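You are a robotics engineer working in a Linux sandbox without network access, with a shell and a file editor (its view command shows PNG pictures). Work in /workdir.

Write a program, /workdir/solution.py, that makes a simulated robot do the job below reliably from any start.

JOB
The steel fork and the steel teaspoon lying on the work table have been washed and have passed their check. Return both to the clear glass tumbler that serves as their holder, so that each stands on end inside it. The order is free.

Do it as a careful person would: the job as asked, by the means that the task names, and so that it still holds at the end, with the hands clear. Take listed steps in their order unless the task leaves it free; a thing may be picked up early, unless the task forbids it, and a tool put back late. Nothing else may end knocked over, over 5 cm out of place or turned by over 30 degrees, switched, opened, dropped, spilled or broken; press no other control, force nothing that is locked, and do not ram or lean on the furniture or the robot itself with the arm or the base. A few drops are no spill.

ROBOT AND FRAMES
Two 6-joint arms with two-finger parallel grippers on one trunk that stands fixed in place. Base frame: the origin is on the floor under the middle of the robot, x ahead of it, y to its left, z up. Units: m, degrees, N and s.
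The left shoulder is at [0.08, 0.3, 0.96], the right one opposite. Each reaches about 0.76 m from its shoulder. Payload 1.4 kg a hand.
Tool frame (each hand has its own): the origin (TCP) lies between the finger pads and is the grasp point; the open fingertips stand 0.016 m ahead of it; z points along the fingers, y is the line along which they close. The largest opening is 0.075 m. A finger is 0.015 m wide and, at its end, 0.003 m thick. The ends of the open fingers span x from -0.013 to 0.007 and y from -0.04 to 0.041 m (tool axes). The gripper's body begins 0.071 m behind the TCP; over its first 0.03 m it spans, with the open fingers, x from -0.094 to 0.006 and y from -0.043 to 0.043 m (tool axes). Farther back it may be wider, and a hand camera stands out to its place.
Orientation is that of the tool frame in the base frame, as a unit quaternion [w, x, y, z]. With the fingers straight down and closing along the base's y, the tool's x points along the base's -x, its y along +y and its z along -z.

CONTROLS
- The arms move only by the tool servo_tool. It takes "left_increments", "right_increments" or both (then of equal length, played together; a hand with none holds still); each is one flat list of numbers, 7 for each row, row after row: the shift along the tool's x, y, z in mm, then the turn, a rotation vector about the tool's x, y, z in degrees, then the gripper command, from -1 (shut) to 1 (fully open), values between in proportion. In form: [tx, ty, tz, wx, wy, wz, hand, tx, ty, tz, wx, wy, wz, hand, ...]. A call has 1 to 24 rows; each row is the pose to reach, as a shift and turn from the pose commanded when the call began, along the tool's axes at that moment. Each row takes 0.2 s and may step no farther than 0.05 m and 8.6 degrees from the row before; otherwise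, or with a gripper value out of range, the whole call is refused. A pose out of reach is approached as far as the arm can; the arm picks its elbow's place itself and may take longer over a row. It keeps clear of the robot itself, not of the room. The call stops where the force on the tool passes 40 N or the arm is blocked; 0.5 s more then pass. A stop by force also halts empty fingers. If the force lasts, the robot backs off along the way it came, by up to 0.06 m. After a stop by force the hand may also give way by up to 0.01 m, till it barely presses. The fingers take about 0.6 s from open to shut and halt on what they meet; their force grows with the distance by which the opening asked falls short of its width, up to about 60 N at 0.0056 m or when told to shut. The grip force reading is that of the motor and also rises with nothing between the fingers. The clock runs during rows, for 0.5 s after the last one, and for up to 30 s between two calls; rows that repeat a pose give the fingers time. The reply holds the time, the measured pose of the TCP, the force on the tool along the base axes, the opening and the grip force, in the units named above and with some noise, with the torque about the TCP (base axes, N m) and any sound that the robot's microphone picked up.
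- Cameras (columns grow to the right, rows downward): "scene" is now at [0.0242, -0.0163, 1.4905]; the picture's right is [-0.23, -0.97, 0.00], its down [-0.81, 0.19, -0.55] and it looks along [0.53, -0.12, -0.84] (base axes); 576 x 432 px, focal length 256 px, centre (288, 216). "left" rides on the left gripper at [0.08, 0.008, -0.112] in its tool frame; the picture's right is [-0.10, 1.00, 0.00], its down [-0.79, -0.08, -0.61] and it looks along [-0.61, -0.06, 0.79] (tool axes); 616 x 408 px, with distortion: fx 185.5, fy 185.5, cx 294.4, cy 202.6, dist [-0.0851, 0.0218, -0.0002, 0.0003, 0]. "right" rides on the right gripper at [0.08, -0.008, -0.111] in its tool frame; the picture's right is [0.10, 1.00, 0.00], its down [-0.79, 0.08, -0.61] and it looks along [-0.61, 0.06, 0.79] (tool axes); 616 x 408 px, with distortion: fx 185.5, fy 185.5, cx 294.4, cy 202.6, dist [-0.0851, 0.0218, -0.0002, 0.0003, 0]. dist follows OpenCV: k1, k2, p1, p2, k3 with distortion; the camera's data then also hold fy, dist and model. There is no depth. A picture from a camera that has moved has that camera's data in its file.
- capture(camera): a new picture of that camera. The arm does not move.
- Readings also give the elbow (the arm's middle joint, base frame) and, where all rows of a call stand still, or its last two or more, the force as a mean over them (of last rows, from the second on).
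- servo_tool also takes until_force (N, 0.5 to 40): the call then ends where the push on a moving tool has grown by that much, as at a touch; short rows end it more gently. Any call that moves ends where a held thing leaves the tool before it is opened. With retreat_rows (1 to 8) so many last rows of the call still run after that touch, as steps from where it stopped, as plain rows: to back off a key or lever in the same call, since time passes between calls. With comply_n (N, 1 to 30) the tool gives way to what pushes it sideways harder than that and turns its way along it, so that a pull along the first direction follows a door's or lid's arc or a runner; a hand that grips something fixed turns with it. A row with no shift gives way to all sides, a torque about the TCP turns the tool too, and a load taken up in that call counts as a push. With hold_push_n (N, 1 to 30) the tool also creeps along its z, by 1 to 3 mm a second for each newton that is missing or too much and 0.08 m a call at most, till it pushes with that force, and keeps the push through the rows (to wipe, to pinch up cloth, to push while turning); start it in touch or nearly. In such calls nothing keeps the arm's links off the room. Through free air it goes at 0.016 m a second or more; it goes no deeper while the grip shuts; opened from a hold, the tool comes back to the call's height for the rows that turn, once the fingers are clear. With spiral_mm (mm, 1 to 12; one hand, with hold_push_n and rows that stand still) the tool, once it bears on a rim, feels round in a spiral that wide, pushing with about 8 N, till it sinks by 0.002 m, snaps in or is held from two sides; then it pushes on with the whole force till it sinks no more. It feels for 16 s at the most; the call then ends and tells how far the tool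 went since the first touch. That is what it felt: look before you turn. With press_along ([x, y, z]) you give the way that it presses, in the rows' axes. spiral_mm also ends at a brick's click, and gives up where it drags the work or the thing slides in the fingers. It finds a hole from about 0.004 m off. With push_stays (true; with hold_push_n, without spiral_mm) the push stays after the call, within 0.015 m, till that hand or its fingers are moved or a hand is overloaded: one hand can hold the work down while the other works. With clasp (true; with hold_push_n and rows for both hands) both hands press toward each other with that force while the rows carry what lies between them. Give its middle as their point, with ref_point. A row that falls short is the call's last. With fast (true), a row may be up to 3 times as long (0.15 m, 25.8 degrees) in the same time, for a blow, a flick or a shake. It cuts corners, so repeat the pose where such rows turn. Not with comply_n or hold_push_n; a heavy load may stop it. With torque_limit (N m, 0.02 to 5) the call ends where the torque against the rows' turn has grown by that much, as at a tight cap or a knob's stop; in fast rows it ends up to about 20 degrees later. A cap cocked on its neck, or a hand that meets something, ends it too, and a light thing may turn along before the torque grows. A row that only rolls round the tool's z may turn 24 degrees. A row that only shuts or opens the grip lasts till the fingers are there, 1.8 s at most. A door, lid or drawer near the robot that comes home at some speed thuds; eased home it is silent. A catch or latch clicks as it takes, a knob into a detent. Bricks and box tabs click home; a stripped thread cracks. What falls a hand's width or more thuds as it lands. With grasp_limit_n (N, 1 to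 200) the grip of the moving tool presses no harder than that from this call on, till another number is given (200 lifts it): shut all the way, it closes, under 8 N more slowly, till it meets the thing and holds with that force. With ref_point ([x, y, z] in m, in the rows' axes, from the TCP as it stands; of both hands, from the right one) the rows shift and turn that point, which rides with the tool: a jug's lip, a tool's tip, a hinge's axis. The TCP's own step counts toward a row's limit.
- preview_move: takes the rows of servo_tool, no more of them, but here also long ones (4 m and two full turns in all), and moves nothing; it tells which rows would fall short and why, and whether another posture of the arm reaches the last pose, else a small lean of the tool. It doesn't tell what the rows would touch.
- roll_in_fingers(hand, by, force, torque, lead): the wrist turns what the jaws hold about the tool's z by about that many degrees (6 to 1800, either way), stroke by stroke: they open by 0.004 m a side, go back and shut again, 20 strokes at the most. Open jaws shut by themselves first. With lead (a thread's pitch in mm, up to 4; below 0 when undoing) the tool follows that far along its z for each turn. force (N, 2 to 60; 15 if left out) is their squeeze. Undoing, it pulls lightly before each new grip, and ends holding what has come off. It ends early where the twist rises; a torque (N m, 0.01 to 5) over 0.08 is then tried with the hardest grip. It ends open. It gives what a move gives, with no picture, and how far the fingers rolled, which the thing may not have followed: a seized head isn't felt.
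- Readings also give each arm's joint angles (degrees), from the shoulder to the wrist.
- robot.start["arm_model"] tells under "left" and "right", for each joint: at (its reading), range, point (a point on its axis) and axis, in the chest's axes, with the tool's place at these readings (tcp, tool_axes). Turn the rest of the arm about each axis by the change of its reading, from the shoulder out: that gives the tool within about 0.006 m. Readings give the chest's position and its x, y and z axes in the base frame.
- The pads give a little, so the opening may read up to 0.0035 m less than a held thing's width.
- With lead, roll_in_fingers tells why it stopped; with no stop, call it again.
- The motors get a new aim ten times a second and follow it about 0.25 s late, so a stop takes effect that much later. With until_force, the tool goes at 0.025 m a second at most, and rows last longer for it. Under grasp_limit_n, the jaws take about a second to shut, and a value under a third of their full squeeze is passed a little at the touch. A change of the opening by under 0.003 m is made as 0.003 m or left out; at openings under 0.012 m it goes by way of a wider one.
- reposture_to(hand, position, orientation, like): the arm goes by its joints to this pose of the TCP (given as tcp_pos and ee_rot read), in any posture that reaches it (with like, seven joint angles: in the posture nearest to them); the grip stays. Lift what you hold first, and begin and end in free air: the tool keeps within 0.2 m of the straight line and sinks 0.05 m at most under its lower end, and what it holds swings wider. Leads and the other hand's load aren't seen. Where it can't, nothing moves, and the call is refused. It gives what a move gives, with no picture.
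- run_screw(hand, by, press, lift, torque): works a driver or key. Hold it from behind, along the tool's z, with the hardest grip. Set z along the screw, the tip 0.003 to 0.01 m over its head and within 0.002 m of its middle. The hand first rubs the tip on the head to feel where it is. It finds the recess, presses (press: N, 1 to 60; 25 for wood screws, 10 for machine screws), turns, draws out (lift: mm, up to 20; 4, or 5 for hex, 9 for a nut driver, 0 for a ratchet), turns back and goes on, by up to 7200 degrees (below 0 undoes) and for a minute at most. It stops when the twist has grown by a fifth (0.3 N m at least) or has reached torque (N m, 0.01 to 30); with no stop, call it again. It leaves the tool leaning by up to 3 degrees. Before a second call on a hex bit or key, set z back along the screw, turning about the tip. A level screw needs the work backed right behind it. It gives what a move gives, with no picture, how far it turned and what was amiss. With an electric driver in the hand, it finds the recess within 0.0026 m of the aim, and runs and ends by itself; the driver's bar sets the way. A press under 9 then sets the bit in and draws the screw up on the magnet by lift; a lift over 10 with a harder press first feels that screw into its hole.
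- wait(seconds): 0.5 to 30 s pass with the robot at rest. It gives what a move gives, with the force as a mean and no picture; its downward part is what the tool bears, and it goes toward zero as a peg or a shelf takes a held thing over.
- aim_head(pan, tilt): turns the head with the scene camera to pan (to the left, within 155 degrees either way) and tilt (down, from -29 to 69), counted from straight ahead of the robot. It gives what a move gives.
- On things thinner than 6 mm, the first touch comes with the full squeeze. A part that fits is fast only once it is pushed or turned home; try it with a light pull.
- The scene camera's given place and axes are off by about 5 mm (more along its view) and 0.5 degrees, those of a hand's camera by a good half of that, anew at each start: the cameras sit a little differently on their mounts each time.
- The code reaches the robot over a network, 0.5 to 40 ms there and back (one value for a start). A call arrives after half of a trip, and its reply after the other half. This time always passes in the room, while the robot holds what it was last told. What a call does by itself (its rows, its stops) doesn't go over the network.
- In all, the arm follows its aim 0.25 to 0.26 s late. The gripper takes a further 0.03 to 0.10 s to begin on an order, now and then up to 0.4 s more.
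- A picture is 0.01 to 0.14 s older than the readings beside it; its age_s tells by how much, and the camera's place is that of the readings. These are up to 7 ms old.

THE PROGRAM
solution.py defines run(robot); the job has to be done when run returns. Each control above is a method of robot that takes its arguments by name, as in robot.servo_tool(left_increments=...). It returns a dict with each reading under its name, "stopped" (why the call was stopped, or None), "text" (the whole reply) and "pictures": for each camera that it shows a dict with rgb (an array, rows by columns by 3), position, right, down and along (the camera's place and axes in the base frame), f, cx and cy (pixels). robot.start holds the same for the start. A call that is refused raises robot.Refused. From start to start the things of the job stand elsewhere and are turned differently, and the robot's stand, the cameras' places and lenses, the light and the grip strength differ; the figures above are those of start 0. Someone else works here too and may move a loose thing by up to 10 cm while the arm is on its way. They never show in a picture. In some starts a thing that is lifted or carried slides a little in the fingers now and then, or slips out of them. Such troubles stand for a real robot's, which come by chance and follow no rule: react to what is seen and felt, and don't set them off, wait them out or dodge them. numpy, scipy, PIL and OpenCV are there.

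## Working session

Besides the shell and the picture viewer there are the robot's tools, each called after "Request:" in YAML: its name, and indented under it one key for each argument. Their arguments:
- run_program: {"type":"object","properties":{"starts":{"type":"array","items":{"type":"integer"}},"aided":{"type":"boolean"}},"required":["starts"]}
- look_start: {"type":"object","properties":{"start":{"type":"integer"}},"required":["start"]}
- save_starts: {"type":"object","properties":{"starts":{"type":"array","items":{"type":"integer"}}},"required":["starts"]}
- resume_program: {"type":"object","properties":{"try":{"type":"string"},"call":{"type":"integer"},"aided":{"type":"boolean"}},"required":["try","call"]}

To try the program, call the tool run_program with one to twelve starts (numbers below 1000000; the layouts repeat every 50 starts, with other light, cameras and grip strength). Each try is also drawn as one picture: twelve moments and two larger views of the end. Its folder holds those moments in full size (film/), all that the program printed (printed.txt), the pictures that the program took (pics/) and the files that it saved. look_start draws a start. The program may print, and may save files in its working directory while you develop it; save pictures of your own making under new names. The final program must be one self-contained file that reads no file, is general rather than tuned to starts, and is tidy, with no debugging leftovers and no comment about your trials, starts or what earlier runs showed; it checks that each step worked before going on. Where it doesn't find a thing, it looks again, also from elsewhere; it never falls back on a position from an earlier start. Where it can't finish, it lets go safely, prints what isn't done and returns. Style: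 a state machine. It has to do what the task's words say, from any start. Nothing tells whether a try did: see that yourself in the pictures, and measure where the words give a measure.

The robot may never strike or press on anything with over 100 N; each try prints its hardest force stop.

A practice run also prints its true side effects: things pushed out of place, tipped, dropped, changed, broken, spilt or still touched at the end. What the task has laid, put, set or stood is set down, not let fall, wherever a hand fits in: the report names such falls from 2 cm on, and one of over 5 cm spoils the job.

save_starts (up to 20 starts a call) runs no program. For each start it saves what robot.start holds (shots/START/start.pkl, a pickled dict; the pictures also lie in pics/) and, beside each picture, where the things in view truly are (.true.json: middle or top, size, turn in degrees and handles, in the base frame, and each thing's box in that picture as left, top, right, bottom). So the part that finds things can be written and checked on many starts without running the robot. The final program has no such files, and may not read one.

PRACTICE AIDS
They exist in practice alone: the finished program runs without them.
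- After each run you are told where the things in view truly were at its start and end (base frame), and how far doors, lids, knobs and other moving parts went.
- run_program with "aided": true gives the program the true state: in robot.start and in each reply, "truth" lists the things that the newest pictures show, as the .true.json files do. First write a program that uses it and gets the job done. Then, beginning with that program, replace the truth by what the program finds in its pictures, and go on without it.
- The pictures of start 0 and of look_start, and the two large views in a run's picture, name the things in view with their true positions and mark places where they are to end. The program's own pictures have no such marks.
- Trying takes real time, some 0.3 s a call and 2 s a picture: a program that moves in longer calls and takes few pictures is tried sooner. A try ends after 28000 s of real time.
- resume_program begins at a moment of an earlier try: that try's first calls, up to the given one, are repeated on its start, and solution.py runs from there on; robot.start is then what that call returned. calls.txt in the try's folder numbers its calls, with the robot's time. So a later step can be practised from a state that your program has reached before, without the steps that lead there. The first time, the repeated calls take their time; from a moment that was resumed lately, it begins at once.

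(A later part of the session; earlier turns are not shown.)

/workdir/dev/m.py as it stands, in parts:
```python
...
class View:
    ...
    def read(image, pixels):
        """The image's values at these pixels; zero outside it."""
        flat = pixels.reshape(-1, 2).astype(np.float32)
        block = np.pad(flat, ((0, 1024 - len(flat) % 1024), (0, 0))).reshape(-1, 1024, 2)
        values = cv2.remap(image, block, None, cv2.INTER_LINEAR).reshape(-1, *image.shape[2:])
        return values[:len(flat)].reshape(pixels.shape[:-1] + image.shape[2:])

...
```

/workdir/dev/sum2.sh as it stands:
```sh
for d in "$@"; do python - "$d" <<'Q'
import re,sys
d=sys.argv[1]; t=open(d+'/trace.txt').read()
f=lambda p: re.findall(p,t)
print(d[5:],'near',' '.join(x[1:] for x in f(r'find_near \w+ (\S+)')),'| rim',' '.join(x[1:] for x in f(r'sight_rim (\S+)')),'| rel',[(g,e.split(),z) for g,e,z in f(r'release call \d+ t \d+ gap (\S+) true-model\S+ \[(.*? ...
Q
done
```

Request:
run_program:
  starts: [81,82,83,84,85,87,88,89,90,92,93,94]
  aided: true

```text
start 81: the program ran to its end; ended at 333 s after 174 calls; force stops 0; side effects: none; picture: runs/021_start81/film.png
truly, at the start (base frame, m): fork middle [0.517, 0.141, 0.911], turned -75.0 degrees; tumbler top [0.744, -0.062, 0.912], turned 143.0 degrees; teaspoon middle [0.59, -0.081, 0.907], turned -131.0 degrees; utensil drawer middle [0.606, -0.55, 0.768], slid to 0.0 (shut 0.0, open 0.34); cutlery drawer middle [0.606, 0.027, 0.768], slid to 0.0 (shut 0.0, open 0.34)
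truly, at the end (base frame, m): fork middle [0.771, -0.052, 0.992], turned -164.0 degrees; tumbler top [0.744, -0.062, 0.912], turned 143.0 degrees; teaspoon middle [0.769, -0.053, 0.974], turned -108.0 degrees
truly, parts that move: utensil drawer slides from 0 (shut) to 340 (open) mm: 0 at the start, 0 to 0 on the way, 0 at the end; cutlery drawer slides from 0 (shut) to 340 (open) mm: 0 at the start, 0 to 0 on the way, 0 at the end; wire clamp lever turns from 0 (shut) to 155 (open) degrees: -0 at the start, -0 to -0 on the way, -0 at the end; wire clamp bow slides from 0 (shut) to 9 (open) mm: 1.5 at the start, 1.5 to 1.5 on the way, 1.5 at the end; wooden jar lid turns from 0 (shut) to 125 (open) degrees: -0 at the start, -0 to -0 on the way, -0 at the end
Setback in step 'approach': the fork is not where it was seen
Setback in step 'sight': the left hand was stopped: stopped in row 9 (left hand): the held thing left the tool; the commanded pose is now the measured one
Setback in step 'pinch': the left hand was stopped: stopped in row 9 (left hand): the held thing left the tool; the commanded pose is now the measured one
Setback in step 'pinch': the left hand was stopped: stopped in row 9 (left hand): the held thing left the tool; the commanded pose is now the measured one
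The teaspoon stands in the glass.
The fork stands in the glass.

start 82: the program ran to its end; ended at 138 s after 78 calls; force stops 0; side effects: none; picture: runs/021_start82/film.png
truly, at the start (base frame, m): fork middle [0.507, 0.239, 0.911], turned -71.0 degrees; tumbler top [0.695, 0.055, 0.912], turned 122.0 degrees; teaspoon middle [0.473, -0.008, 0.907], turned -147.0 degrees; utensil drawer middle [0.506, -0.5, 0.768], slid to 0.0 (shut 0.0, open 0.34); cutlery drawer middle [0.506, 0.077, 0.768], slid to 0.0 (shut 0.0, open 0.34)
truly, at the end (base frame, m): fork middle [0.721, 0.038, 0.99], turned 145.0 degrees; tumbler top [0.695, 0.055, 0.912], turned 122.0 degrees; teaspoon middle [0.722, 0.045, 0.975], turned -149.0 degrees; utensil drawer middle [0.506, -0.5, 0.768], slid to 0.0 (shut 0.0, open 0.34)
truly, parts that move: utensil drawer slides from 0 (shut) to 340 (open) mm: 0 at the start, 0 to 0 on the way, 0 at the end; cutlery drawer slides from 0 (shut) to 340 (open) mm: 0 at the start, 0 to 0 on the way, 0 at the end; wooden jar lid turns from 0 (shut) to 125 (open) degrees: -0 at the start, -0 to -0 on the way, -0 at the end; wire clamp lever turns from 0 (shut) to 155 (open) degrees: -0 at the start, -0 to -0 on the way, -0 at the end
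Setback in step 'pinch': the left hand was stopped: stopped in row 6 (left hand): the held thing left the tool; the commanded pose is now the measured one
The teaspoon stands in the glass.
The fork stands in the glass.

start 83: the program ran to its end; ended at 981 s after 400 calls; force stops 0; side effects: none; picture: runs/021_start83/film.png
truly, at the start (base frame, m): fork middle [0.563, 0.193, 0.911], turned -102.0 degrees; tumbler top [0.749, -0.029, 0.912], turned 178.0 degrees; teaspoon middle [0.459, -0.237, 0.907], turned -157.0 degrees; cutlery drawer middle [0.556, 0.077, 0.768], slid to 0.0 (shut 0.0, open 0.34); utensil drawer middle [0.556, -0.5, 0.768], slid to 0.0 (shut 0.0, open 0.34)
truly, at the end (base frame, m): fork middle [0.564, 0.192, 0.909], turned -107.0 degrees; tumbler top [0.749, -0.029, 0.912], turned 178.0 degrees; teaspoon middle [0.761, -0.024, 0.967], turned -149.0 degrees; utensil drawer middle [0.556, -0.5, 0.768], slid to 0.0 (shut 0.0, open 0.34)
truly, parts that move: cutlery drawer slides from 0 (shut) to 340 (open) mm: 0 at the start, 0 to 0 on the way, 0 at the end; utensil drawer slides from 0 (shut) to 340 (open) mm: 0 at the start, 0 to 0 on the way, 0 at the end; wire clamp lever turns from 0 (shut) to 155 (open) degrees: -0 at the start, -0 to -0 on the way, -0 at the end; wire clamp bow slides from 0 (shut) to 9 (open) mm: 1.5 at the start, 1.5 to 1.5 on the way, 1.5 at the end; wooden jar lid turns from 0 (shut) to 125 (open) degrees: -0 at the start, -0 to -0 on the way, -0 at the end; wire clamp loop turns from 0 (shut) to 235 (open) degrees: -0.3 at the start, -0.3 to -0.3 on the way, -0.3 at the end
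Setback in step 'pinch': the right hand was stopped: stopped in row 7 (right hand): the held thing left the tool; the commanded pose is now the measured one
Setback in step 'sight': the right hand was stopped: stopped in row 8 (right hand): the held thing left the tool; the commanded pose is now the measured one
Setback in step 'pinch': the teaspoon is not in the fingers
Setback in step 'pinch': the fork has rolled in the fingers
Setback in step 'approach': the fork is not where it was seen
Setback in step 'approach': the fork is not where it was seen
Setback in step 'approach': the fork is not where it was seen
Setback in step 'approach': the fork is not where it was seen
Setback in step 'approach': the fork is not where it was seen
Setback in step 'pinch': the fork is not where it was seen
Setback in step 'approach': the fork is not where it was seen
Setback in step 'approach': the fork is not where it was seen
Setback in step 'approach': the fork is not where it was seen
Setback in step 'approach': the fork is not where it was seen
Setback in step 'approach': the fork is not where it was seen
Setback in step 'approach': the fork is not where it was seen
Setback in step 'pinch': the fork is not where it was seen
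Setback in step 'approach': the fork is not where it was seen
Setback in step 'pinch': the fork is not where it was seen
Setback in step 'approach': the fork is not where it was seen
Setback in step 'approach': the fork is not where it was seen
Setback in step 'approach': the fork is not where it was seen
Setback in step 'approach': the fork is not where it was seen
Setback in step 'approach': the fork is not where it was seen
Setback in step 'approach': the fork is not where it was seen
Setback in step 'pinch': the fork is not where it was seen
The teaspoon stands in the glass.
Not done: the fork is not in the glass.

start 84: the program ran to its end; ended at 271 s after 160 calls; force stops 0; side effects: none; picture: runs/021_start84/film.png
truly, at the start (base frame, m): fork middle [0.495, 0.324, 0.911], turned 125.0 degrees; tumbler top [0.684, 0.147, 0.912], turned -38.0 degrees; teaspoon middle [0.427, -0.006, 0.907], turned -74.0 degrees; utensil drawer middle [0.556, -0.45, 0.768], slid to 0.0 (shut 0.0, open 0.34)
truly, at the end (base frame, m): fork middle [0.715, 0.141, 0.99], turned 167.0 degrees; teaspoon middle [0.713, 0.148, 0.977], turned -120.0 degrees; utensil drawer middle [0.556, -0.45, 0.768], slid to 0.0 (shut 0.0, open 0.34)
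truly, parts that move: utensil drawer slides from 0 (shut) to 340 (open) mm: 0 at the start, 0 to 0 on the way, 0 at the end; cutlery drawer slides from 0 (shut) to 340 (open) mm: 0 at the start, 0 to 0 on the way, 0 at the end; wire clamp bow slides from 0 (shut) to 9 (open) mm: 1.5 at the start, 1.5 to 1.5 on the way, 1.5 at the end; wire clamp lever turns from 0 (shut) to 155 (open) degrees: -0 at the start, -0 to -0 on the way, -0 at the end
Setback in step 'pinch': the right hand was stopped: stopped in row 8 (right hand): the held thing left the tool; the commanded pose is now the measured one
Setback in step 'pinch': the teaspoon has rolled in the fingers
Setback in step 'pinch': the teaspoon has rolled in the fingers
The teaspoon stands in the glass.
The fork stands in the glass.

start 85: the program ran to its end; ended at 150 s after 79 calls; force stops 0; side effects: none; picture: runs/021_start85/film.png
truly, at the start (base frame, m): fork middle [0.429, 0.15, 0.911], turned -2.0 degrees; tumbler top [0.735, 0.023, 0.912], turned 65.0 degrees; teaspoon middle [0.468, -0.189, 0.907], turned -68.0 degrees; cutlery drawer middle [0.506, 0.127, 0.768], slid to 0.0 (shut 0.0, open 0.34); utensil drawer middle [0.506, -0.45, 0.768], slid to 0.0 (shut 0.0, open 0.34)
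truly, at the end (base frame, m): fork middle [0.758, 0.042, 0.991], turned -139.0 degrees; tumbler top [0.735, 0.023, 0.912], turned 65.0 degrees; teaspoon middle [0.759, 0.038, 0.975], turned 160.0 degrees; utensil drawer middle [0.506, -0.45, 0.768], slid to 0.0 (shut 0.0, open 0.34)
truly, parts that move: cutlery drawer slides from 0 (shut) to 340 (open) mm: 0 at the start, 0 to 0 on the way, 0 at the end; utensil drawer slides from 0 (shut) to 340 (open) mm: 0 at the start, 0 to 0 on the way, 0 at the end; wire clamp lever turns from 0 (shut) to 155 (open) degrees: -0 at the start, -0 to -0 on the way, -0 at the end; wire clamp bow slides from 0 (shut) to 9 (open) mm: 1.5 at the start, 1.5 to 1.5 on the way, 1.5 at the end; wooden jar lid turns from 0 (shut) to 125 (open) degrees: -0 at the start, -0 to -0 on the way, -0 at the end
Setback in step 'approach': the fork is not where it was seen
The teaspoon stands in the glass.
The fork stands in the glass.

start 87: the program ran to its end; ended at 122 s after 64 calls; force stops 0; side effects: none; picture: runs/021_start87/film.png
truly, at the start (base frame, m): fork middle [0.472, 0.105, 0.911], turned -147.0 degrees; tumbler top [0.704, 0.077, 0.912], turned -132.0 degrees; teaspoon middle [0.506, -0.157, 0.907], turned -127.0 degrees; cutlery drawer middle [0.556, 0.077, 0.768], slid to 0.0 (shut 0.0, open 0.34); utensil drawer middle [0.556, -0.5, 0.768], slid to 0.0 (shut 0.0, open 0.34); tumbler middle [0.704, 0.077, 0.946], turned -132.0 degrees
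truly, at the end (base frame, m): fork middle [0.732, 0.063, 0.99], turned 154.0 degrees; tumbler top [0.704, 0.077, 0.912], turned -132.0 degrees; teaspoon middle [0.732, 0.069, 0.975], turned -147.0 degrees; utensil drawer middle [0.556, -0.5, 0.768], slid to 0.0 (shut 0.0, open 0.34)
truly, parts that move: cutlery drawer slides from 0 (shut) to 340 (open) mm: 0 at the start, 0 to 0 on the way, 0 at the end; utensil drawer slides from 0 (shut) to 340 (open) mm: 0 at the start, 0 to 0 on the way, 0 at the end; wire clamp lever turns from 0 (shut) to 155 (open) degrees: -0 at the start, -0 to -0 on the way, -0 at the end; wooden jar lid turns from 0 (shut) to 125 (open) degrees: -0 at the start, -0 to -0 on the way, -0 at the end
The teaspoon stands in the glass.
The fork stands in the glass.

start 88: the program ran to its end; ended at 112 s after 68 calls; force stops 0; side effects: none; picture: runs/021_start88/film.png
truly, at the start (base frame, m): fork middle [0.387, 0.127, 0.911], turned -155.0 degrees; tumbler top [0.643, 0.026, 0.912], turned 174.0 degrees; teaspoon middle [0.492, -0.23, 0.907], turned -147.0 degrees; utensil drawer middle [0.506, -0.55, 0.768], slid to 0.0 (shut 0.0, open 0.34); cutlery drawer middle [0.506, 0.027, 0.768], slid to 0.0 (shut 0.0, open 0.34); tumbler middle [0.643, 0.026, 0.946], turned 174.0 degrees
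truly, at the end (base frame, m): fork middle [0.671, 0.013, 0.99], turned 157.0 degrees; tumbler top [0.643, 0.026, 0.912], turned 174.0 degrees; teaspoon middle [0.671, 0.018, 0.976], turned -149.0 degrees; utensil drawer middle [0.506, -0.55, 0.768], slid to 0.0 (shut 0.0, open 0.34)
truly, parts that move: utensil drawer slides from 0 (shut) to 340 (open) mm: 0 at the start, 0 to 0 on the way, 0 at the end; cutlery drawer slides from 0 (shut) to 340 (open) mm: 0 at the start, 0 to 0 on the way, 0 at the end; wire clamp lever turns from 0 (shut) to 155 (open) degrees: -0 at the start, -0 to -0 on the way, -0 at the end; wire clamp bow slides from 0 (shut) to 9 (open) mm: 1.5 at the start, 1.5 to 1.5 on the way, 1.5 at the end; wooden jar lid turns from 0 (shut) to 125 (open) degrees: -0 at the start, -0 to -0 on the way, -0 at the end; wire clamp loop turns from 0 (shut) to 235 (open) degrees: -0.3 at the start, -0.3 to -0.3 on the way, -0.3 at the end
The teaspoon stands in the glass.
The fork stands in the glass.

start 89: the program ran to its end; ended at 160 s after 101 calls; force stops 0; side effects: none; picture: runs/021_start89/film.png
truly, at the start (base frame, m): fork middle [0.392, 0.235, 0.911], turned -4.0 degrees; tumbler top [0.616, 0.095, 0.912], turned -21.0 degrees; teaspoon middle [0.475, -0.201, 0.907], turned 161.0 degrees; cutlery drawer middle [0.506, 0.127, 0.768], slid to 0.0 (shut 0.0, open 0.34); utensil drawer middle [0.506, -0.45, 0.768], slid to 0.0 (shut 0.0, open 0.34); tumbler middle [0.616, 0.095, 0.946], turned -21.0 degrees
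truly, at the end (base frame, m): fork middle [0.646, 0.085, 0.99], turned 163.0 degrees; teaspoon middle [0.645, 0.091, 0.975], turned -139.0 degrees; utensil drawer middle [0.506, -0.45, 0.768], slid to 0.0 (shut 0.0, open 0.34)
truly, parts that move: cutlery drawer slides from 0 (shut) to 340 (open) mm: 0 at the start, 0 to 0 on the way, 0 at the end; utensil drawer slides from 0 (shut) to 340 (open) mm: 0 at the start, 0 to 0 on the way, 0 at the end; wire clamp lever turns from 0 (shut) to 155 (open) degrees: -0 at the start, -0 to -0 on the way, -0 at the end; wire clamp bow slides from 0 (shut) to 9 (open) mm: 1.5 at the start, 1.5 to 1.5 on the way, 1.5 at the end; wooden jar lid turns from 0 (shut) to 125 (open) degrees: -0 at the start, -0 to -0 on the way, -0 at the end
The teaspoon stands in the glass.
The fork stands in the glass.

start 90: the program ran to its end; ended at 210 s after 114 calls; force stops 0; side effects: none; picture: runs/021_start90/film.png
truly, at the start (base frame, m): fork middle [0.441, 0.306, 0.911], turned 3.0 degrees; tumbler top [0.646, 0.183, 0.912], turned -47.0 degrees; teaspoon middle [0.629, 0.044, 0.907], turned -79.0 degrees; utensil drawer middle [0.556, -0.4, 0.768], slid to 0.0 (shut 0.0, open 0.34)
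truly, at the end (base frame, m): fork middle [0.676, 0.176, 0.991], turned 162.0 degrees; tumbler top [0.646, 0.183, 0.912], turned -47.0 degrees; teaspoon middle [0.672, 0.004, 0.907], turned -73.0 degrees; utensil drawer middle [0.556, -0.4, 0.768], slid to 0.0 (shut 0.0, open 0.34)
truly, parts that move: utensil drawer slides from 0 (shut) to 340 (open) mm: 0 at the start, 0 to 0 on the way, 0 at the end; cutlery drawer slides from 0 (shut) to 340 (open) mm: 0 at the start, 0 to 0 on the way, 0 at the end; wire clamp lever turns from 0 (shut) to 155 (open) degrees: -0 at the start, -0 to -0 on the way, -0 at the end; wooden jar lid turns from 0 (shut) to 125 (open) degrees: -0 at the start, -0 to -0 on the way, -0 at the end; wire clamp bow slides from 0 (shut) to 9 (open) mm: 1.5 at the start, 1.5 to 1.5 on the way, 1.5 at the end
Setback in step 'plan': no hand can get at the teaspoon
Setback in step 'plan': no hand can get at the teaspoon
Setback in step 'plan': no hand can get at the teaspoon
Setback in step 'plan': no hand can get at the teaspoon
Setback in step 'plan': no hand can get at the teaspoon
Setback in step 'plan': no hand can get at the teaspoon
Setback in step 'plan': no hand can get at the teaspoon
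Setback in step 'plan': no hand can get at the teaspoon
Setback in step 'plan': no hand can get at the teaspoon
Setback in step 'plan': no hand can get at the teaspoon
Setback in step 'plan': no hand can get at the teaspoon
Setback in step 'plan': no hand can get at the teaspoon
Setback in step 'plan': no hand can get at the teaspoon
Setback in step 'plan': no hand can get at the teaspoon
Setback in step 'plan': no hand can get at the teaspoon
Setback in step 'plan': no hand can get at the teaspoon
Setback in step 'plan': no hand can get at the teaspoon
Setback in step 'plan': no hand can get at the teaspoon
Setback in step 'plan': no hand can get at the teaspoon
Setback in step 'plan': no hand can get at the teaspoon
Setback in step 'plan': no hand can get at the teaspoon
Setback in step 'plan': no hand can get at the teaspoon
Setback in step 'plan': no hand can get at the teaspoon
Not done: the teaspoon is not in the glass.
The fork stands in the glass.

start 92: the program ran to its end; ended at 162 s after 88 calls; force stops 0; side effects: none; picture: runs/021_start92/film.png
truly, at the start (base frame, m): fork middle [0.443, 0.058, 0.911], turned 118.0 degrees; tumbler top [0.754, -0.004, 0.912], turned -50.0 degrees; teaspoon middle [0.476, -0.101, 0.907], turned -8.0 degrees; utensil drawer middle [0.506, -0.55, 0.768], slid to 0.0 (shut 0.0, open 0.34); cutlery drawer middle [0.506, 0.027, 0.768], slid to 0.0 (shut 0.0, open 0.34)
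truly, at the end (base frame, m): fork middle [0.782, -0.017, 0.99], turned 154.0 degrees; tumbler top [0.754, -0.004, 0.912], turned -50.0 degrees; teaspoon middle [0.783, -0.009, 0.975], turned -142.0 degrees; utensil drawer middle [0.506, -0.55, 0.768], slid to 0.0 (shut 0.0, open 0.34)
truly, parts that move: utensil drawer slides from 0 (shut) to 340 (open) mm: 0 at the start, 0 to 0 on the way, 0 at the end; cutlery drawer slides from 0 (shut) to 340 (open) mm: 0 at the start, 0 to 0 on the way, 0 at the end; wire clamp lever turns from 0 (shut) to 155 (open) degrees: -0 at the start, -0 to -0 on the way, -0 at the end; wire clamp bow slides from 0 (shut) to 9 (open) mm: 1.5 at the start, 1.5 to 1.5 on the way, 1.5 at the end; wooden jar lid turns from 0 (shut) to 125 (open) degrees: -0 at the start, -0 to -0 on the way, -0 at the end; wire clamp loop turns from 0 (shut) to 235 (open) degrees: -0.3 at the start, -0.3 to -0.3 on the way, -0.3 at the end
The teaspoon stands in the glass.
The fork stands in the glass.

start 93: the program ran to its end; ended at 290 s after 161 calls; force stops 0; side effects: none; picture: runs/021_start93/film.png
truly, at the start (base frame, m): fork middle [0.528, 0.266, 0.911], turned 49.0 degrees; tumbler top [0.683, -0.057, 0.912], turned 101.0 degrees; teaspoon middle [0.501, -0.237, 0.907], turned -63.0 degrees; utensil drawer middle [0.556, -0.5, 0.768], slid to 0.0 (shut 0.0, open 0.34); cutlery drawer middle [0.556, 0.077, 0.768], slid to 0.0 (shut 0.0, open 0.34); tumbler middle [0.683, -0.057, 0.946], turned 101.0 degrees
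truly, at the end (base frame, m): fork middle [0.712, -0.07, 0.99], turned 156.0 degrees; teaspoon middle [0.712, -0.064, 0.975], turned -144.0 degrees; utensil drawer middle [0.556, -0.5, 0.768], slid to 0.0 (shut 0.0, open 0.34)
truly, parts that move: utensil drawer slides from 0 (shut) to 340 (open) mm: 0 at the start, 0 to 0 on the way, 0 at the end; cutlery drawer slides from 0 (shut) to 340 (open) mm: 0 at the start, 0 to 0 on the way, 0 at the end; wire clamp lever turns from 0 (shut) to 155 (open) degrees: -0 at the start, -0 to -0 on the way, -0 at the end; wooden jar lid turns from 0 (shut) to 125 (open) degrees: -0 at the start, -0 to -0 on the way, -0 at the end
Setback in step 'sight': the right hand was stopped: stopped in row 6 (right hand): the held thing left the tool; the commanded pose is now the measured one
Setback in step 'pinch': the teaspoon has rolled in the fingers
Setback in step 'pinch': the right hand was stopped: stopped in row 7 (right hand): the held thing left the tool; the commanded pose is now the measured one
Setback in step 'pinch': the right hand was stopped: stopped in row 7 (right hand): the held thing left the tool; the commanded pose is now the measured one
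Setback in step 'pinch': the right hand was stopped: stopped in row 7 (right hand): the held thing left the tool; the commanded pose is now the measured one
The teaspoon stands in the glass.
The fork stands in the glass.

start 94: the program ran to its end; ended at 157 s after 88 calls; force stops 0; side effects: none; picture: runs/021_start94/film.png
truly, at the start (base frame, m): fork middle [0.451, 0.158, 0.911], turned 117.0 degrees; tumbler top [0.743, -0.021, 0.912], turned -80.0 degrees; teaspoon middle [0.519, -0.178, 0.907], turned 29.0 degrees; cutlery drawer middle [0.556, -0.023, 0.768], slid to 0.0 (shut 0.0, open 0.34)
truly, at the end (base frame, m): fork middle [0.77, -0.036, 0.99], turned 153.0 degrees; tumbler top [0.743, -0.021, 0.912], turned -80.0 degrees; teaspoon middle [0.771, -0.029, 0.975], turned -146.0 degrees; utensil drawer middle [0.556, -0.6, 0.768], slid to 0.0 (shut 0.0, open 0.34)
truly, parts that move: cutlery drawer slides from 0 (shut) to 340 (open) mm: 0 at the start, 0 to 0 on the way, 0 at the end; utensil drawer slides from 0 (shut) to 340 (open) mm: 0 at the start, 0 to 0 on the way, 0 at the end; wire clamp lever turns from 0 (shut) to 155 (open) degrees: -0 at the start, -0 to -0 on the way, -0 at the end; wire clamp loop turns from 0 (shut) to 235 (open) degrees: -0.3 at the start, -0.3 to -0.3 on the way, -0.3 at the end; wooden jar lid turns from 0 (shut) to 125 (open) degrees: -0 at the start, -0 to -0 on the way, -0 at the end
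The teaspoon stands in the glass.
The fork stands in the glass.
```

```bash
cd /workdir && sh dev/sum2.sh runs/021*; awk 'length>100{print FILENAME": "FNR": "length}' src/*.py; python - <<'P'
import re
s=open('dev/m.py').read()
for n in set(re.findall(r'\b[A-Z][A-Z_]{2,}\b',s))|set(re.findall(r'def (\w+)',s))|set(re.findall(r'self\.(\w+)',s)):
    if len(re.findall(r'\b'+n+r'\b',s))<2: print('once:',n)
P
```

```text
021_start81 near .86 .84 .89 .73 .28 .85 .86 .88 .72 .66 .64 .67 .54 .80 .78 .79 | rim .91 .87 | rel [(6.4, [-7, 0, 3], 0.914), (8.4, [-4, 2, 2], 0.911)] | scouts 0 | stand 0.26 0.48 0.23
021_start82 near .85 .74 .85 .79 .88 .80 | rim .83 .80 | rel [(6.2, [1, 0, -1], 0.919), (8.1, [5, -2, 4], 0.943)] | scouts 0 | stand 0.39 0.56 0.24
021_start83 near .85 .66 .82 .57 .88 .88 .82 .87 .72 .85 .73 .78 .66 .81 .33 .37 .36 .30 .30 .42 .35 .29 .32 .39 .29 .25 .35 .46 .36 .31 .44 .40 .37 .46 .42 .39 .33 .40 .39 .21 .44 .39 | rim .79 .72 .67 .71 .72 .73 .66 .70 .70 .72 .65 .73 .68 .44 .66 .66 .70 .72 .65 .64 .70 .45 .65 .68 .72 .73 .64 .70 .71 | rel [(6.8, [2, -2, -4], 0.91)] | scouts 7 | stand -0.10 0.56 0.55
021_start84 near .87 .81 .87 .82 .86 .76 .72 .87 .69 .72 .80 .66 .84 .91 .81 | rim .66 .75 | rel [(1.8, [3, -2, 1], 0.917), (8.0, [2, -3, 2], 0.908)] | scouts 0 | stand 0.37 0.38 0.27
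021_start85 near .85 .80 0.10 .80 .77 .75 | rim .58 .64 | rel [(6.6, [0, 5, -6], 0.91), (7.9, [4, -1, 3], 0.912)] | scouts 0 | stand 0.40 0.39 0.32
021_start87 near .86 .78 .77 .87 | rim .85 .92 | rel [(6.6, [-2, 4, -1], 0.913), (7.8, [-4, 2, 4], 0.907)] | scouts 0 | stand 0.42 0.54 0.23
021_start88 near .90 .78 .78 .69 .63 | rim .86 .85 | rel [(6.2, [-11, 1, 5], 0.916), (8.1, [1, 1, -2], 0.908)] | scouts 0 | stand 0.37 0.49 0.23
021_start89 near .83 .79 .82 .76 .74 .80 .90 .91 | rim .77 .90 | rel [(6.1, [-6, 2, 1], 0.912), (7.9, [-4, 3, 4], 0.911)] | scouts 0 | stand 0.43 0.32 0.28
021_start90 near .48 .84 .80 .74 .77 .73 | rim .95 | rel [(8.2, [-8, 2, 1], 0.91)] | scouts 0 | stand 0.57
021_start92 near .73 .76 .84 .89 .81 .85 | rim .71 .74 | rel [(6.4, [1, -4, 2], 0.914), (7.7, [-5, 7, 0], 0.909)] | scouts 0 | stand 0.32 0.36 0.25
021_start93 near .93 .89 .90 .84 .89 .79 .88 .81 .88 .82 .88 .81 .77 .94 .94 | rim .84 .79 | rel [(6.2, [0, 2, 2], 0.912), (8.6, [2, 0, -4], 0.911)] | scouts 0 | stand 0.37 0.45 0.24
021_start94 near .83 .81 .84 .84 .91 .90 | rim .87 .87 | rel [(6.4, [-5, 2, 1], 0.922), (7.8, [-6, 4, 4], 0.915)] | scouts 0 | stand 0.27 0.44 0.20
src/20_vision.py: 206: 101
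src/40_plan.py: 132: 101
src/40_plan.py: 154: 103
src/40_plan.py: 170: 102
src/50_job.py: 159: 101
src/50_job.py: 226: 102
src/50_job.py: 373: 104
once: __matmul__
once: INTER_LINEAR
once: MORPH_GRADIENT
once: __getitem__
once: CC_STAT_AREA
once: MORPH_ELLIPSE
once: MORPH_OPEN
```

```bash
cd /workdir; ls; wc -l src/*.py; cat src/10_head.py src/20_vision.py
```

```text
dev
pics
runs
shots
solution.py
src
start0
  166 src/10_head.py
  275 src/20_vision.py
  171 src/30_arm.py
  255 src/40_plan.py
  379 src/50_job.py
 1246 total
"""Stand the fork and the teaspoon, heads down, in the glass tumbler.

The head camera surveys the table.  A hand then finds a piece with its own camera, pinches the
handle, turns it upright, takes its bearings on the rim and lowers the piece into the glass.
A piece that lies so that no hand can do this in one go is first laid down in a better place.
Lengths are in metres and angles in radians; a place is the frame of a piece on the table.
"""
import itertools
import math
from dataclasses import dataclass

import cv2
import numpy as np
from scipy.spatial.transform import Rotation

UP = np.array([0.0, 0.0, 1.0])
DEG = math.pi / 180

TABLE_Z = 0.9
TABLE_THICKNESS = 0.03
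GLASS_FLOOR_Z = TABLE_Z + 0.012
RIM_Z = TABLE_Z + 0.092
RIM_RADIUS = 0.0385
BORE_RADIUS = 0.035


@dataclass(frozen=True)
class Shape:
    """A piece of cutlery as it lies; each station is a distance from the tip of its head."""
    name: str
    stations_mm: tuple
    widths_mm: tuple
    heights_mm: tuple
    carry_at: float     # station for carrying it level: near its balance, well off the table
    stand_at: float     # station for standing it up: keeps the fingers above the rim

    @property
    def length(self):
        return self.stations_mm[-1] / 1000

    def width(self, station):
        return np.interp(station * 1000, self.stations_mm, self.widths_mm) / 1000

    def height(self, station):
        return np.interp(station * 1000, self.stations_mm, self.heights_mm) / 1000

    def points(self, station, across=0.0):
        """Points in its own frame: origin on the table under its middle, x to the head."""
        station, across = np.broadcast_arrays(station, across)
        return np.stack([self.length / 2 - station, across, self.height(station)], -1)

    def spine(self, count):
        return self.points(np.linspace(0, self.length, count))

    def outline(self, count=21):
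        """Left edge, spine and right edge at evenly spaced stations: (count, 3, 3)."""
        station = np.linspace(0, self.length, count)[:, None]
        return self.points(station, self.width(station) / 2 * [1, 0, -1])


SPOON = Shape("teaspoon",
              (0, 5, 12, 25, 35, 45, 51, 60, 90, 107, 120, 133, 140),
              (6, 16, 24, 29, 26, 13, 5, 4.5, 6.5, 7.5, 8, 8.5, 6),
              (10, 10, 10, 10, 11, 12, 12.5, 11.5, 6.3, 3.2, 1.6, 2, 3),
              carry_at=0.078, stand_at=0.094)
FORK = Shape("fork",
             (0, 15, 33, 45, 52, 60, 70, 80, 100, 120, 140, 170, 195),
             (22, 22, 23, 24, 25, 22, 13, 6, 6.5, 8, 9, 11, 9),
             (21, 9.5, 1.5, 3.5, 5.5, 8.3, 11.6, 12, 9.7, 7.3, 4.3, 1.7, 2.5),
             carry_at=0.102, stand_at=0.126)
PIECES = (SPOON, FORK)      # the short one first, so that no tall handle is in the hand's way


class Setback(Exception):
    """A step did not work out as planned."""


# ---------------------------------------------------------------- geometry

def unit(v):
    v = np.asarray(v, float)
    return v / np.linalg.norm(v, axis=-1, keepdims=True)


def turn(vector):
    """Rotation matrices from rotation vectors, for any leading shape."""
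    vector = np.asarray(vector, float)
    return Rotation.from_rotvec(vector.reshape(-1, 3)).as_matrix().reshape(vector.shape + (3,))


def turn_about(axis, angle):
    return turn(np.asarray(angle, float)[..., None] * np.eye(3)["xyz".index(axis)])


def rotation_vector(matrix):
    return Rotation.from_matrix(matrix).as_rotvec()


def level(azimuth):
    """The horizontal unit vector of this azimuth."""
    azimuth = np.asarray(azimuth, float)
    return np.stack([np.cos(azimuth), np.sin(azimuth), 0 * azimuth], -1)


def azimuth_of(v):
    return np.arctan2(v[..., 1], v[..., 0])


def flat_distance(a, b):
    return np.hypot(a[..., 0] - b[..., 0], a[..., 1] - b[..., 1])


def grid(*axes):
    """All combinations of the values, as one flat array for each axis."""
    return [a.ravel() for a in np.meshgrid(*axes, indexing="ij")]


def spread(half_range, step):
    count = round(half_range / step)
    return np.arange(-count, count + 1) * step


@dataclass
class Pose:
    """A frame, or an array of frames."""
    p: np.ndarray
    R: np.ndarray

    def __getitem__(self, index):
        return Pose(self.p[index], self.R[index])

    def __matmul__(self, other):
        return Pose(self.p + (self.R @ other.p[..., None])[..., 0], self.R @ other.R)

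    def inverse(self):
        back = np.swapaxes(self.R, -1, -2)
        return Pose(-(back @ self.p[..., None])[..., 0], back)

    def place(self, points):
        """Points (n, 3) of this frame in the outer frame: (..., n, 3)."""
        return self.p[..., None, :] + points @ np.swapaxes(self.R, -1, -2)

    def moved(self, shift):
        return Pose(self.p + shift, self.R)

    def toward(self, other, share):
        """The poses at these shares of the straight way to another."""
        share, twist = np.asarray(share)[..., None], rotation_vector(self.R.T @ other.R)
        return Pose(self.p + share * (other.p - self.p), self.R @ turn(share * twist))


IDENTITY = Pose(np.zeros(3), np.eye(3))


def lying(x, y, heading):
    """The frame of a piece that lies on the table."""
    x, y, heading = np.broadcast_arrays(x, y, heading)
    return Pose(np.stack([x, y, np.full(x.shape, TABLE_Z)], -1), turn_about("z", heading))


def aimed(azimuth, pitch, roll=0.0):
    """Tool axes that point along an azimuth, pitched down, with the hand's camera below."""
    return (turn_about("z", azimuth) @ turn_about("y", math.pi / 2 + np.asarray(pitch))
            @ turn_about("z", roll))


# ---------------------------------------------------------------- vision

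class View:
    """A picture with its camera's pose and lens."""

    def __init__(self, picture):
        self.rgb = picture["rgb"].astype(np.float32) + 8
        axes = Rotation.from_matrix(np.c_[picture["right"], picture["down"], picture["along"]])
        self.pose = Pose(np.array(picture["position"], float), axes.as_matrix())
        self.focal = np.array([picture["f"], picture.get("fy", picture["f"])])
        self.centre = np.array([picture["cx"], picture["cy"]]) - 0.5
        self.radial = picture.get("dist", (0.0, 0.0))[:2]
        self.visible = np.ones(self.rgb.shape[:2], np.uint8)

    def pixels(self, points):
        local = (points - self.pose.p) @ self.pose.R
        flat = local[..., :2] / np.maximum(local[..., 2:], 0.005)
        square = flat[..., :1] ** 2 + flat[..., 1:] ** 2
        bend = 1 + square * (self.radial[0] + square * self.radial[1])
        return np.clip(flat * bend * self.focal + self.centre, -2000, 2000)

    @staticmethod
    def read(image, pixels):
        """The image's values at these pixels; zero outside it."""
        flat = pixels.reshape(-1, 2).astype(np.float32)
        block = np.pad(flat, ((0, 1024 - len(flat) % 1024), (0, 0))).reshape(-1, 1024, 2)
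        values = cv2.remap(image, block, None, cv2.INTER_LINEAR).reshape(-1, *image.shape[2:])
        return values[:len(flat)].reshape(pixels.shape[:-1] + image.shape[2:])

    def sample(self, image, points):
        return self.read(image, self.pixels(points))

    def scale(self, point):
        """Pixels per metre at this point."""
        return self.focal[0] / np.linalg.norm(point - self.pose.p)

    def silhouette(self, points):
        """A mask of the convex body with these corners, and of a little around it."""
        mask = np.zeros_like(self.visible)
        cv2.fillConvexPoly(mask, cv2.convexHull(self.pixels(points).round().astype(np.int32)), 1)
        return cv2.dilate(mask, disc(6))

    def hide_gripper(self, hand):
        parts = [[(x, side * (hand.gap / 2 + y), z) for x, y, z in FINGER_CORNERS]
                 for side in (1, -1)]
        for corners in parts + [PALM_CORNERS]:
            self.visible &= 1 - self.silhouette(hand.pose.place(np.array(corners)))


def disc(diameter):
    size = 2 * round(diameter / 2) + 1
    return cv2.getStructuringElement(cv2.MORPH_ELLIPSE, (size, size))


def blurred(image, sigma):
    return cv2.GaussianBlur(image, (0, 0), sigma)


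def small_patches(mask, size):
    """Those connected parts of a mask that are smaller than a square of this size."""
    _, labels, stats, _ = cv2.connectedComponentsWithStats(mask, connectivity=4)
    return (stats[:, cv2.CC_STAT_AREA] < size ** 2)[labels] & (mask > 0)


def climb(score, seeds, steps, climbers=16):
    """Improve the best of the seeds (rows of parameters); returns the winner and its score."""
    values = np.concatenate([score(part) for part in np.array_split(seeds, len(seeds) // 2000 + 1)])
    points = seeds[np.argsort(-values)[:climbers]]
    moves = np.transpose(grid(*[(0, -1, 1)] * len(steps))) * steps
    for size in (1, 1, 1, 1, 0.5, 0.5, 0.5, 0.25, 0.25):
        trials = points[:, None] + size * moves
        values = score(trials.reshape(-1, len(steps))).reshape(len(points), -1)
        points = trials[np.arange(len(points)), values.argmax(1)]
    return points[values.max(1).argmax()], values.max()


def table_spots(centre, half_x, half_y, step):
    x, y = grid(spread(half_x, step), spread(half_y, step))
    return np.c_[centre[0] + x, centre[1] + y, np.full(len(x), TABLE_Z)]


def ring(count, radius=RIM_RADIUS):
    return radius * level(np.arange(count) * math.tau / count)


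class Tabletop:
    """Sorts a picture into bare table, glinting steel and large things that hide the table.

    Within `radius` of `centre`, most of what the picture shows has to be bare table.
    """

    def __init__(self, view, centre, radius):
        self.view = view
        self.scale = scale = view.scale(centre)
        spots = table_spots(centre, radius, radius, 0.01)
        spots = spots[view.sample(view.visible, spots) > 0]
        if len(spots) < 10:
            raise Setback("the table is out of view")
        light = np.log(view.rgb)
        shade = blurred(light, 0.0006 * scale + 0.1)
        shade -= np.median(view.sample(shade, spots), 0)
        bare = (np.ptp(shade, axis=-1) < 0.12) & (np.abs(shade[..., 1]) < 0.35) & (view.visible > 0)
        for _ in range(2):
            weight = bare.astype(np.float32)
            ground = (blurred(shade * weight[..., None], 0.016 * scale)
                      / (blurred(weight, 0.016 * scale)[..., None] + 1e-4))
            contrast = np.abs(shade - ground).max(-1)
            bare &= contrast < 0.1

        close = scale > 600
        plain = ((contrast < 0.2) | (view.visible == 0)).astype(np.uint8)
        clutter = (plain == 0) | small_patches(plain, 0.12 * scale)
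        covered = cv2.morphologyEx(clutter.astype(np.uint8), cv2.MORPH_OPEN,
                                   disc((0.09 if close else 0.05) * scale))
        brim = view.pixels(centre) - view.pixels(centre - TABLE_THICKNESS * UP)
        covered |= cv2.warpAffine(covered, np.c_[np.eye(2), brim], covered.shape[::-1])
        self.table = view.visible & (1 - cv2.dilate(covered, disc(4)))
        self.unexplained = view.visible.copy()

        if close:       # fine detail tells even pale steel from its shadow
            detail = blurred(np.abs(blurred(light, 0.7) - blurred(light, 1.4)).max(-1), 0.8) + 0.001
            floor = np.maximum(1.6 * np.median(view.sample(detail, spots)),
                               0.08 * cv2.dilate(detail, disc(12)))
            self.steel = np.clip(np.log(detail / floor) / 1.4, 0, 1)
            smooth = (self.steel < 0.5) | (view.visible == 0)
            self.steel[small_patches(smooth.astype(np.uint8), 0.04 * scale)] = 1
            self.halo = 0.001 + 5 / scale
        else:
            detail = cv2.morphologyEx(shade, cv2.MORPH_GRADIENT, disc(2)).max(-1)
            self.steel = np.tanh(np.maximum(detail - 0.04, 0) / 0.2
                                 + np.maximum(contrast - 0.25, 0) / 0.4)
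            self.halo = 0.001 + 2.5 / scale

    def fit(self, shape, poses_of, seeds, steps, known, doubt=lambda rows: 0):
        """The best of the poses that `poses_of` makes from rows of parameters, and its score.

        A pose scores, up to 1, by steel within its outline and none just around it.
        """
        station = np.linspace(0.001, shape.length - 0.001, round(shape.length / 0.004))[:, None]
        half = shape.width(station) / 2
        inside = shape.points(station, half * [-0.95, -0.3, 0.3, 0.95]).reshape(-1, 3)
        beside = shape.points(station, (half + self.halo) * [-1, 1]).reshape(-1, 3)
        past = self.halo * np.array([[1], [1.5], [2.5]])
        ends = np.r_[-past, shape.length + past]
        beyond = shape.points(ends, shape.width(ends) * [-0.3, 0, 0.3]).reshape(-1, 3)
        steel = self.steel * known
        signs = np.dstack([(steel - np.float32(0.3) * known) / 0.7, np.ones_like(steel)])

        def score(rows):
            poses = poses_of(rows)
            filled, in_picture = self.view.sample(signs, poses.place(inside)).mean(-2).T
            spilt = (self.view.sample(steel, poses.place(beside)).mean(-1)
                     + 0.3 * self.view.sample(steel, poses.place(beyond)).mean(-1))
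            return (filled - spilt) / np.maximum(in_picture, 0.7) - doubt(rows)

        spine = shape.points(np.linspace(0.006, shape.length - 0.006, 10))
        along = self.view.sample(cv2.dilate(steel, disc(0.004 * self.scale)),
                                 poses_of(seeds).place(spine)).mean(-1)
        best, value = climb(score, seeds[np.argsort(doubt(seeds) - along)[:4000]], steps)
        return poses_of(best[None])[0], value

    def find_lying(self, shape, spots):
        """The best fit of a lying piece with its middle near one of the spots."""
        known = self.table & self.unexplained
        marks = self.view.sample(cv2.dilate(self.steel * known, disc(2)), spots)
        index, heading = grid(np.argsort(-marks)[:2000], np.arange(0, 360, 6) * DEG)
        return self.fit(shape, lambda rows: lying(*rows.T), np.c_[spots[index, :2], heading],
                        [0.002, 0.002, 1.5 * DEG], known)

    def find_near(self, shape, place, height_felt):
        """The best fit near a place; the wrist's give makes the table seem raised and sloping."""
        def poses_of(rows):
            twist, slope = rows[:, 3:].T
            return place @ Pose(rows[:, :3], turn_about("z", twist) @ turn_about("y", slope))

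        def doubt(rows):
            along, _, rise, twist, slope = rows.T
            return ((along / 0.15) ** 2 + (rise / (0.02 if height_felt else 0.08)) ** 2
                    + 0.25 * (np.cos(twist) < 0) + (slope / (30 * DEG)) ** 2)

        if height_felt:
            seeds = grid(spread(0.024, 0.004), spread(0.016, 0.002), [0.0],
                         spread(8, 2) * DEG, spread(6, 3) * DEG)
        else:
            seeds = grid(spread(0.042, 0.007), spread(0.042, 0.003), [-0.003, 0.004, 0.012, 0.022],
                         np.r_[spread(12, 3), 180 + spread(12, 3)] * DEG, [0.0])
        return self.fit(shape, poses_of, np.transpose(seeds),
                        [0.003, 0.0015, 0.003, 1.2 * DEG, 1.5 * DEG], self.table, doubt)

    def find_standing(self, shape, glass):
        """The best fit of a piece with its head on the glass's floor and its handle on the rim."""
        tip, rest = shape.points(np.array([0.0, 0.09]))
        chord = turn_about("y", math.atan2(tip[2] - rest[2], 0.09))

        def poses_of(rows):
            x, y, bearing, spin = rows.T
            foot = np.c_[glass[0] + x, glass[1] + y, np.full(len(x), GLASS_FLOOR_Z)]
            down = unit(foot - glass - (BORE_RADIUS - 0.002) * level(bearing))
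            axes = (turn_about("z", azimuth_of(down)) @ turn_about("y", -np.arcsin(down[:, 2]))
                    @ turn_about("x", spin) @ chord)
            return Pose(foot - axes @ tip, axes)

        seeds = np.transpose(grid(spread(0.03, 0.006), spread(0.03, 0.006),
                                  np.arange(0, 360, 10) * DEG, np.arange(0, 360, 45) * DEG))
        rim = self.view.pixels(glass + ring(48)).round().astype(np.int32)
        known = cv2.polylines(self.unexplained.copy(), [rim], True, 0, round(self.halo * self.scale))
        return self.fit(shape, poses_of, seeds[np.hypot(*seeds.T[:2]) < 0.031],
                        [0.002, 0.002, 3 * DEG, 12 * DEG], known,
                        doubt=lambda rows: (np.hypot(*rows.T[:2]) / 0.04) ** 12)

    def room(self, points):
        """How far each point is from the table's edge and from large things on it."""
        step = 0.005
        x, y = np.meshgrid(np.arange(0, 1, step), np.arange(-0.6, 0.6, step))
        table = self.view.sample(self.table, np.stack([x, y, np.full(x.shape, TABLE_Z)], -1))
        distances = step * cv2.distanceTransform(table, cv2.DIST_L2, 5)
        return View.read(distances, (points[..., :2] + [0, 0.6]) / step)

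    def explain(self, shape, pose):
        """Keep a piece that has been recognised from being taken for the other one."""
        outline = pose.place(shape.outline().reshape(-1, 3))
        for first in range(0, len(outline) - 3, 6):
            self.unexplained &= 1 - self.view.silhouette(outline[first:first + 9])

    def leave_out(self, glass):
        """Keep the glass from being taken for something that lies on the table."""
        rim = glass + ring(16)
        self.table &= 1 - self.view.silhouette(np.r_[rim, rim + (TABLE_Z - RIM_Z) * UP])


def rim_scorer(view, width):
    """A function that tells, up to 1, how much of each ring shows as a thin dark line."""
    light = blurred(np.log(view.rgb[..., :2].mean(-1)), 0.6)

    def score(rings):
        pixels = view.pixels(rings)
        tangent = np.roll(pixels, 1, -2) - np.roll(pixels, -1, -2)
        across = width * unit(tangent[..., ::-1] * [1, -1] + 1e-9)
        line, one, other = (view.read(light, pixels + side * across) for side in (0, 1, -1))
        depth = np.minimum(one, other) - line
        return np.tanh(np.maximum(depth, -0.01) / 0.08).mean(-1)

    return score


def find_rim(view, spots):
    """The middle of the rim that fits best over one of the spots, and its score."""
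    score, circle = rim_scorer(view, 2.0), ring(32)
    best, value = climb(lambda rows: score(np.insert(rows, 2, RIM_Z, 1)[:, None] + circle),
                        spots[:, :2], [0.0015, 0.0015])
    return np.r_[best, RIM_Z], value


def sight_rim(view, tool, glass):
    """Fit the rim in a hand's picture, allowing for the give in its wrist.

    Returns the tool's true pose in the frame of its reading, the rim's middle and the score.
    """
    score, circle = rim_scorer(view, 2.5), ring(48)
    away = unit((glass - view.pose.p) * [1, 1, 0])

    def unpack(rows):
        give = turn(rows[:, :3])
        return Pose(WRIST_PIVOT - give @ WRIST_PIVOT, give), glass + rows[:, 3:] * away

    def rate(rows):
        give, middle = unpack(rows)
        seen = (tool @ give.inverse() @ tool.inverse()).place(middle[:, None] + circle)
        return score(seen) - (rows[:, 3] / 0.12) ** 2

    seeds = np.transpose(grid(spread(7.8, 0.6) * DEG, spread(9, 0.3) * DEG, [0.0],
                              spread(0.036, 0.012)))
    best, value = climb(rate, seeds, [0.2 * DEG, 0.15 * DEG, 0.8 * DEG, 0.003])
    give, middle = unpack(best[None])
    return give[0], middle[0], value
```

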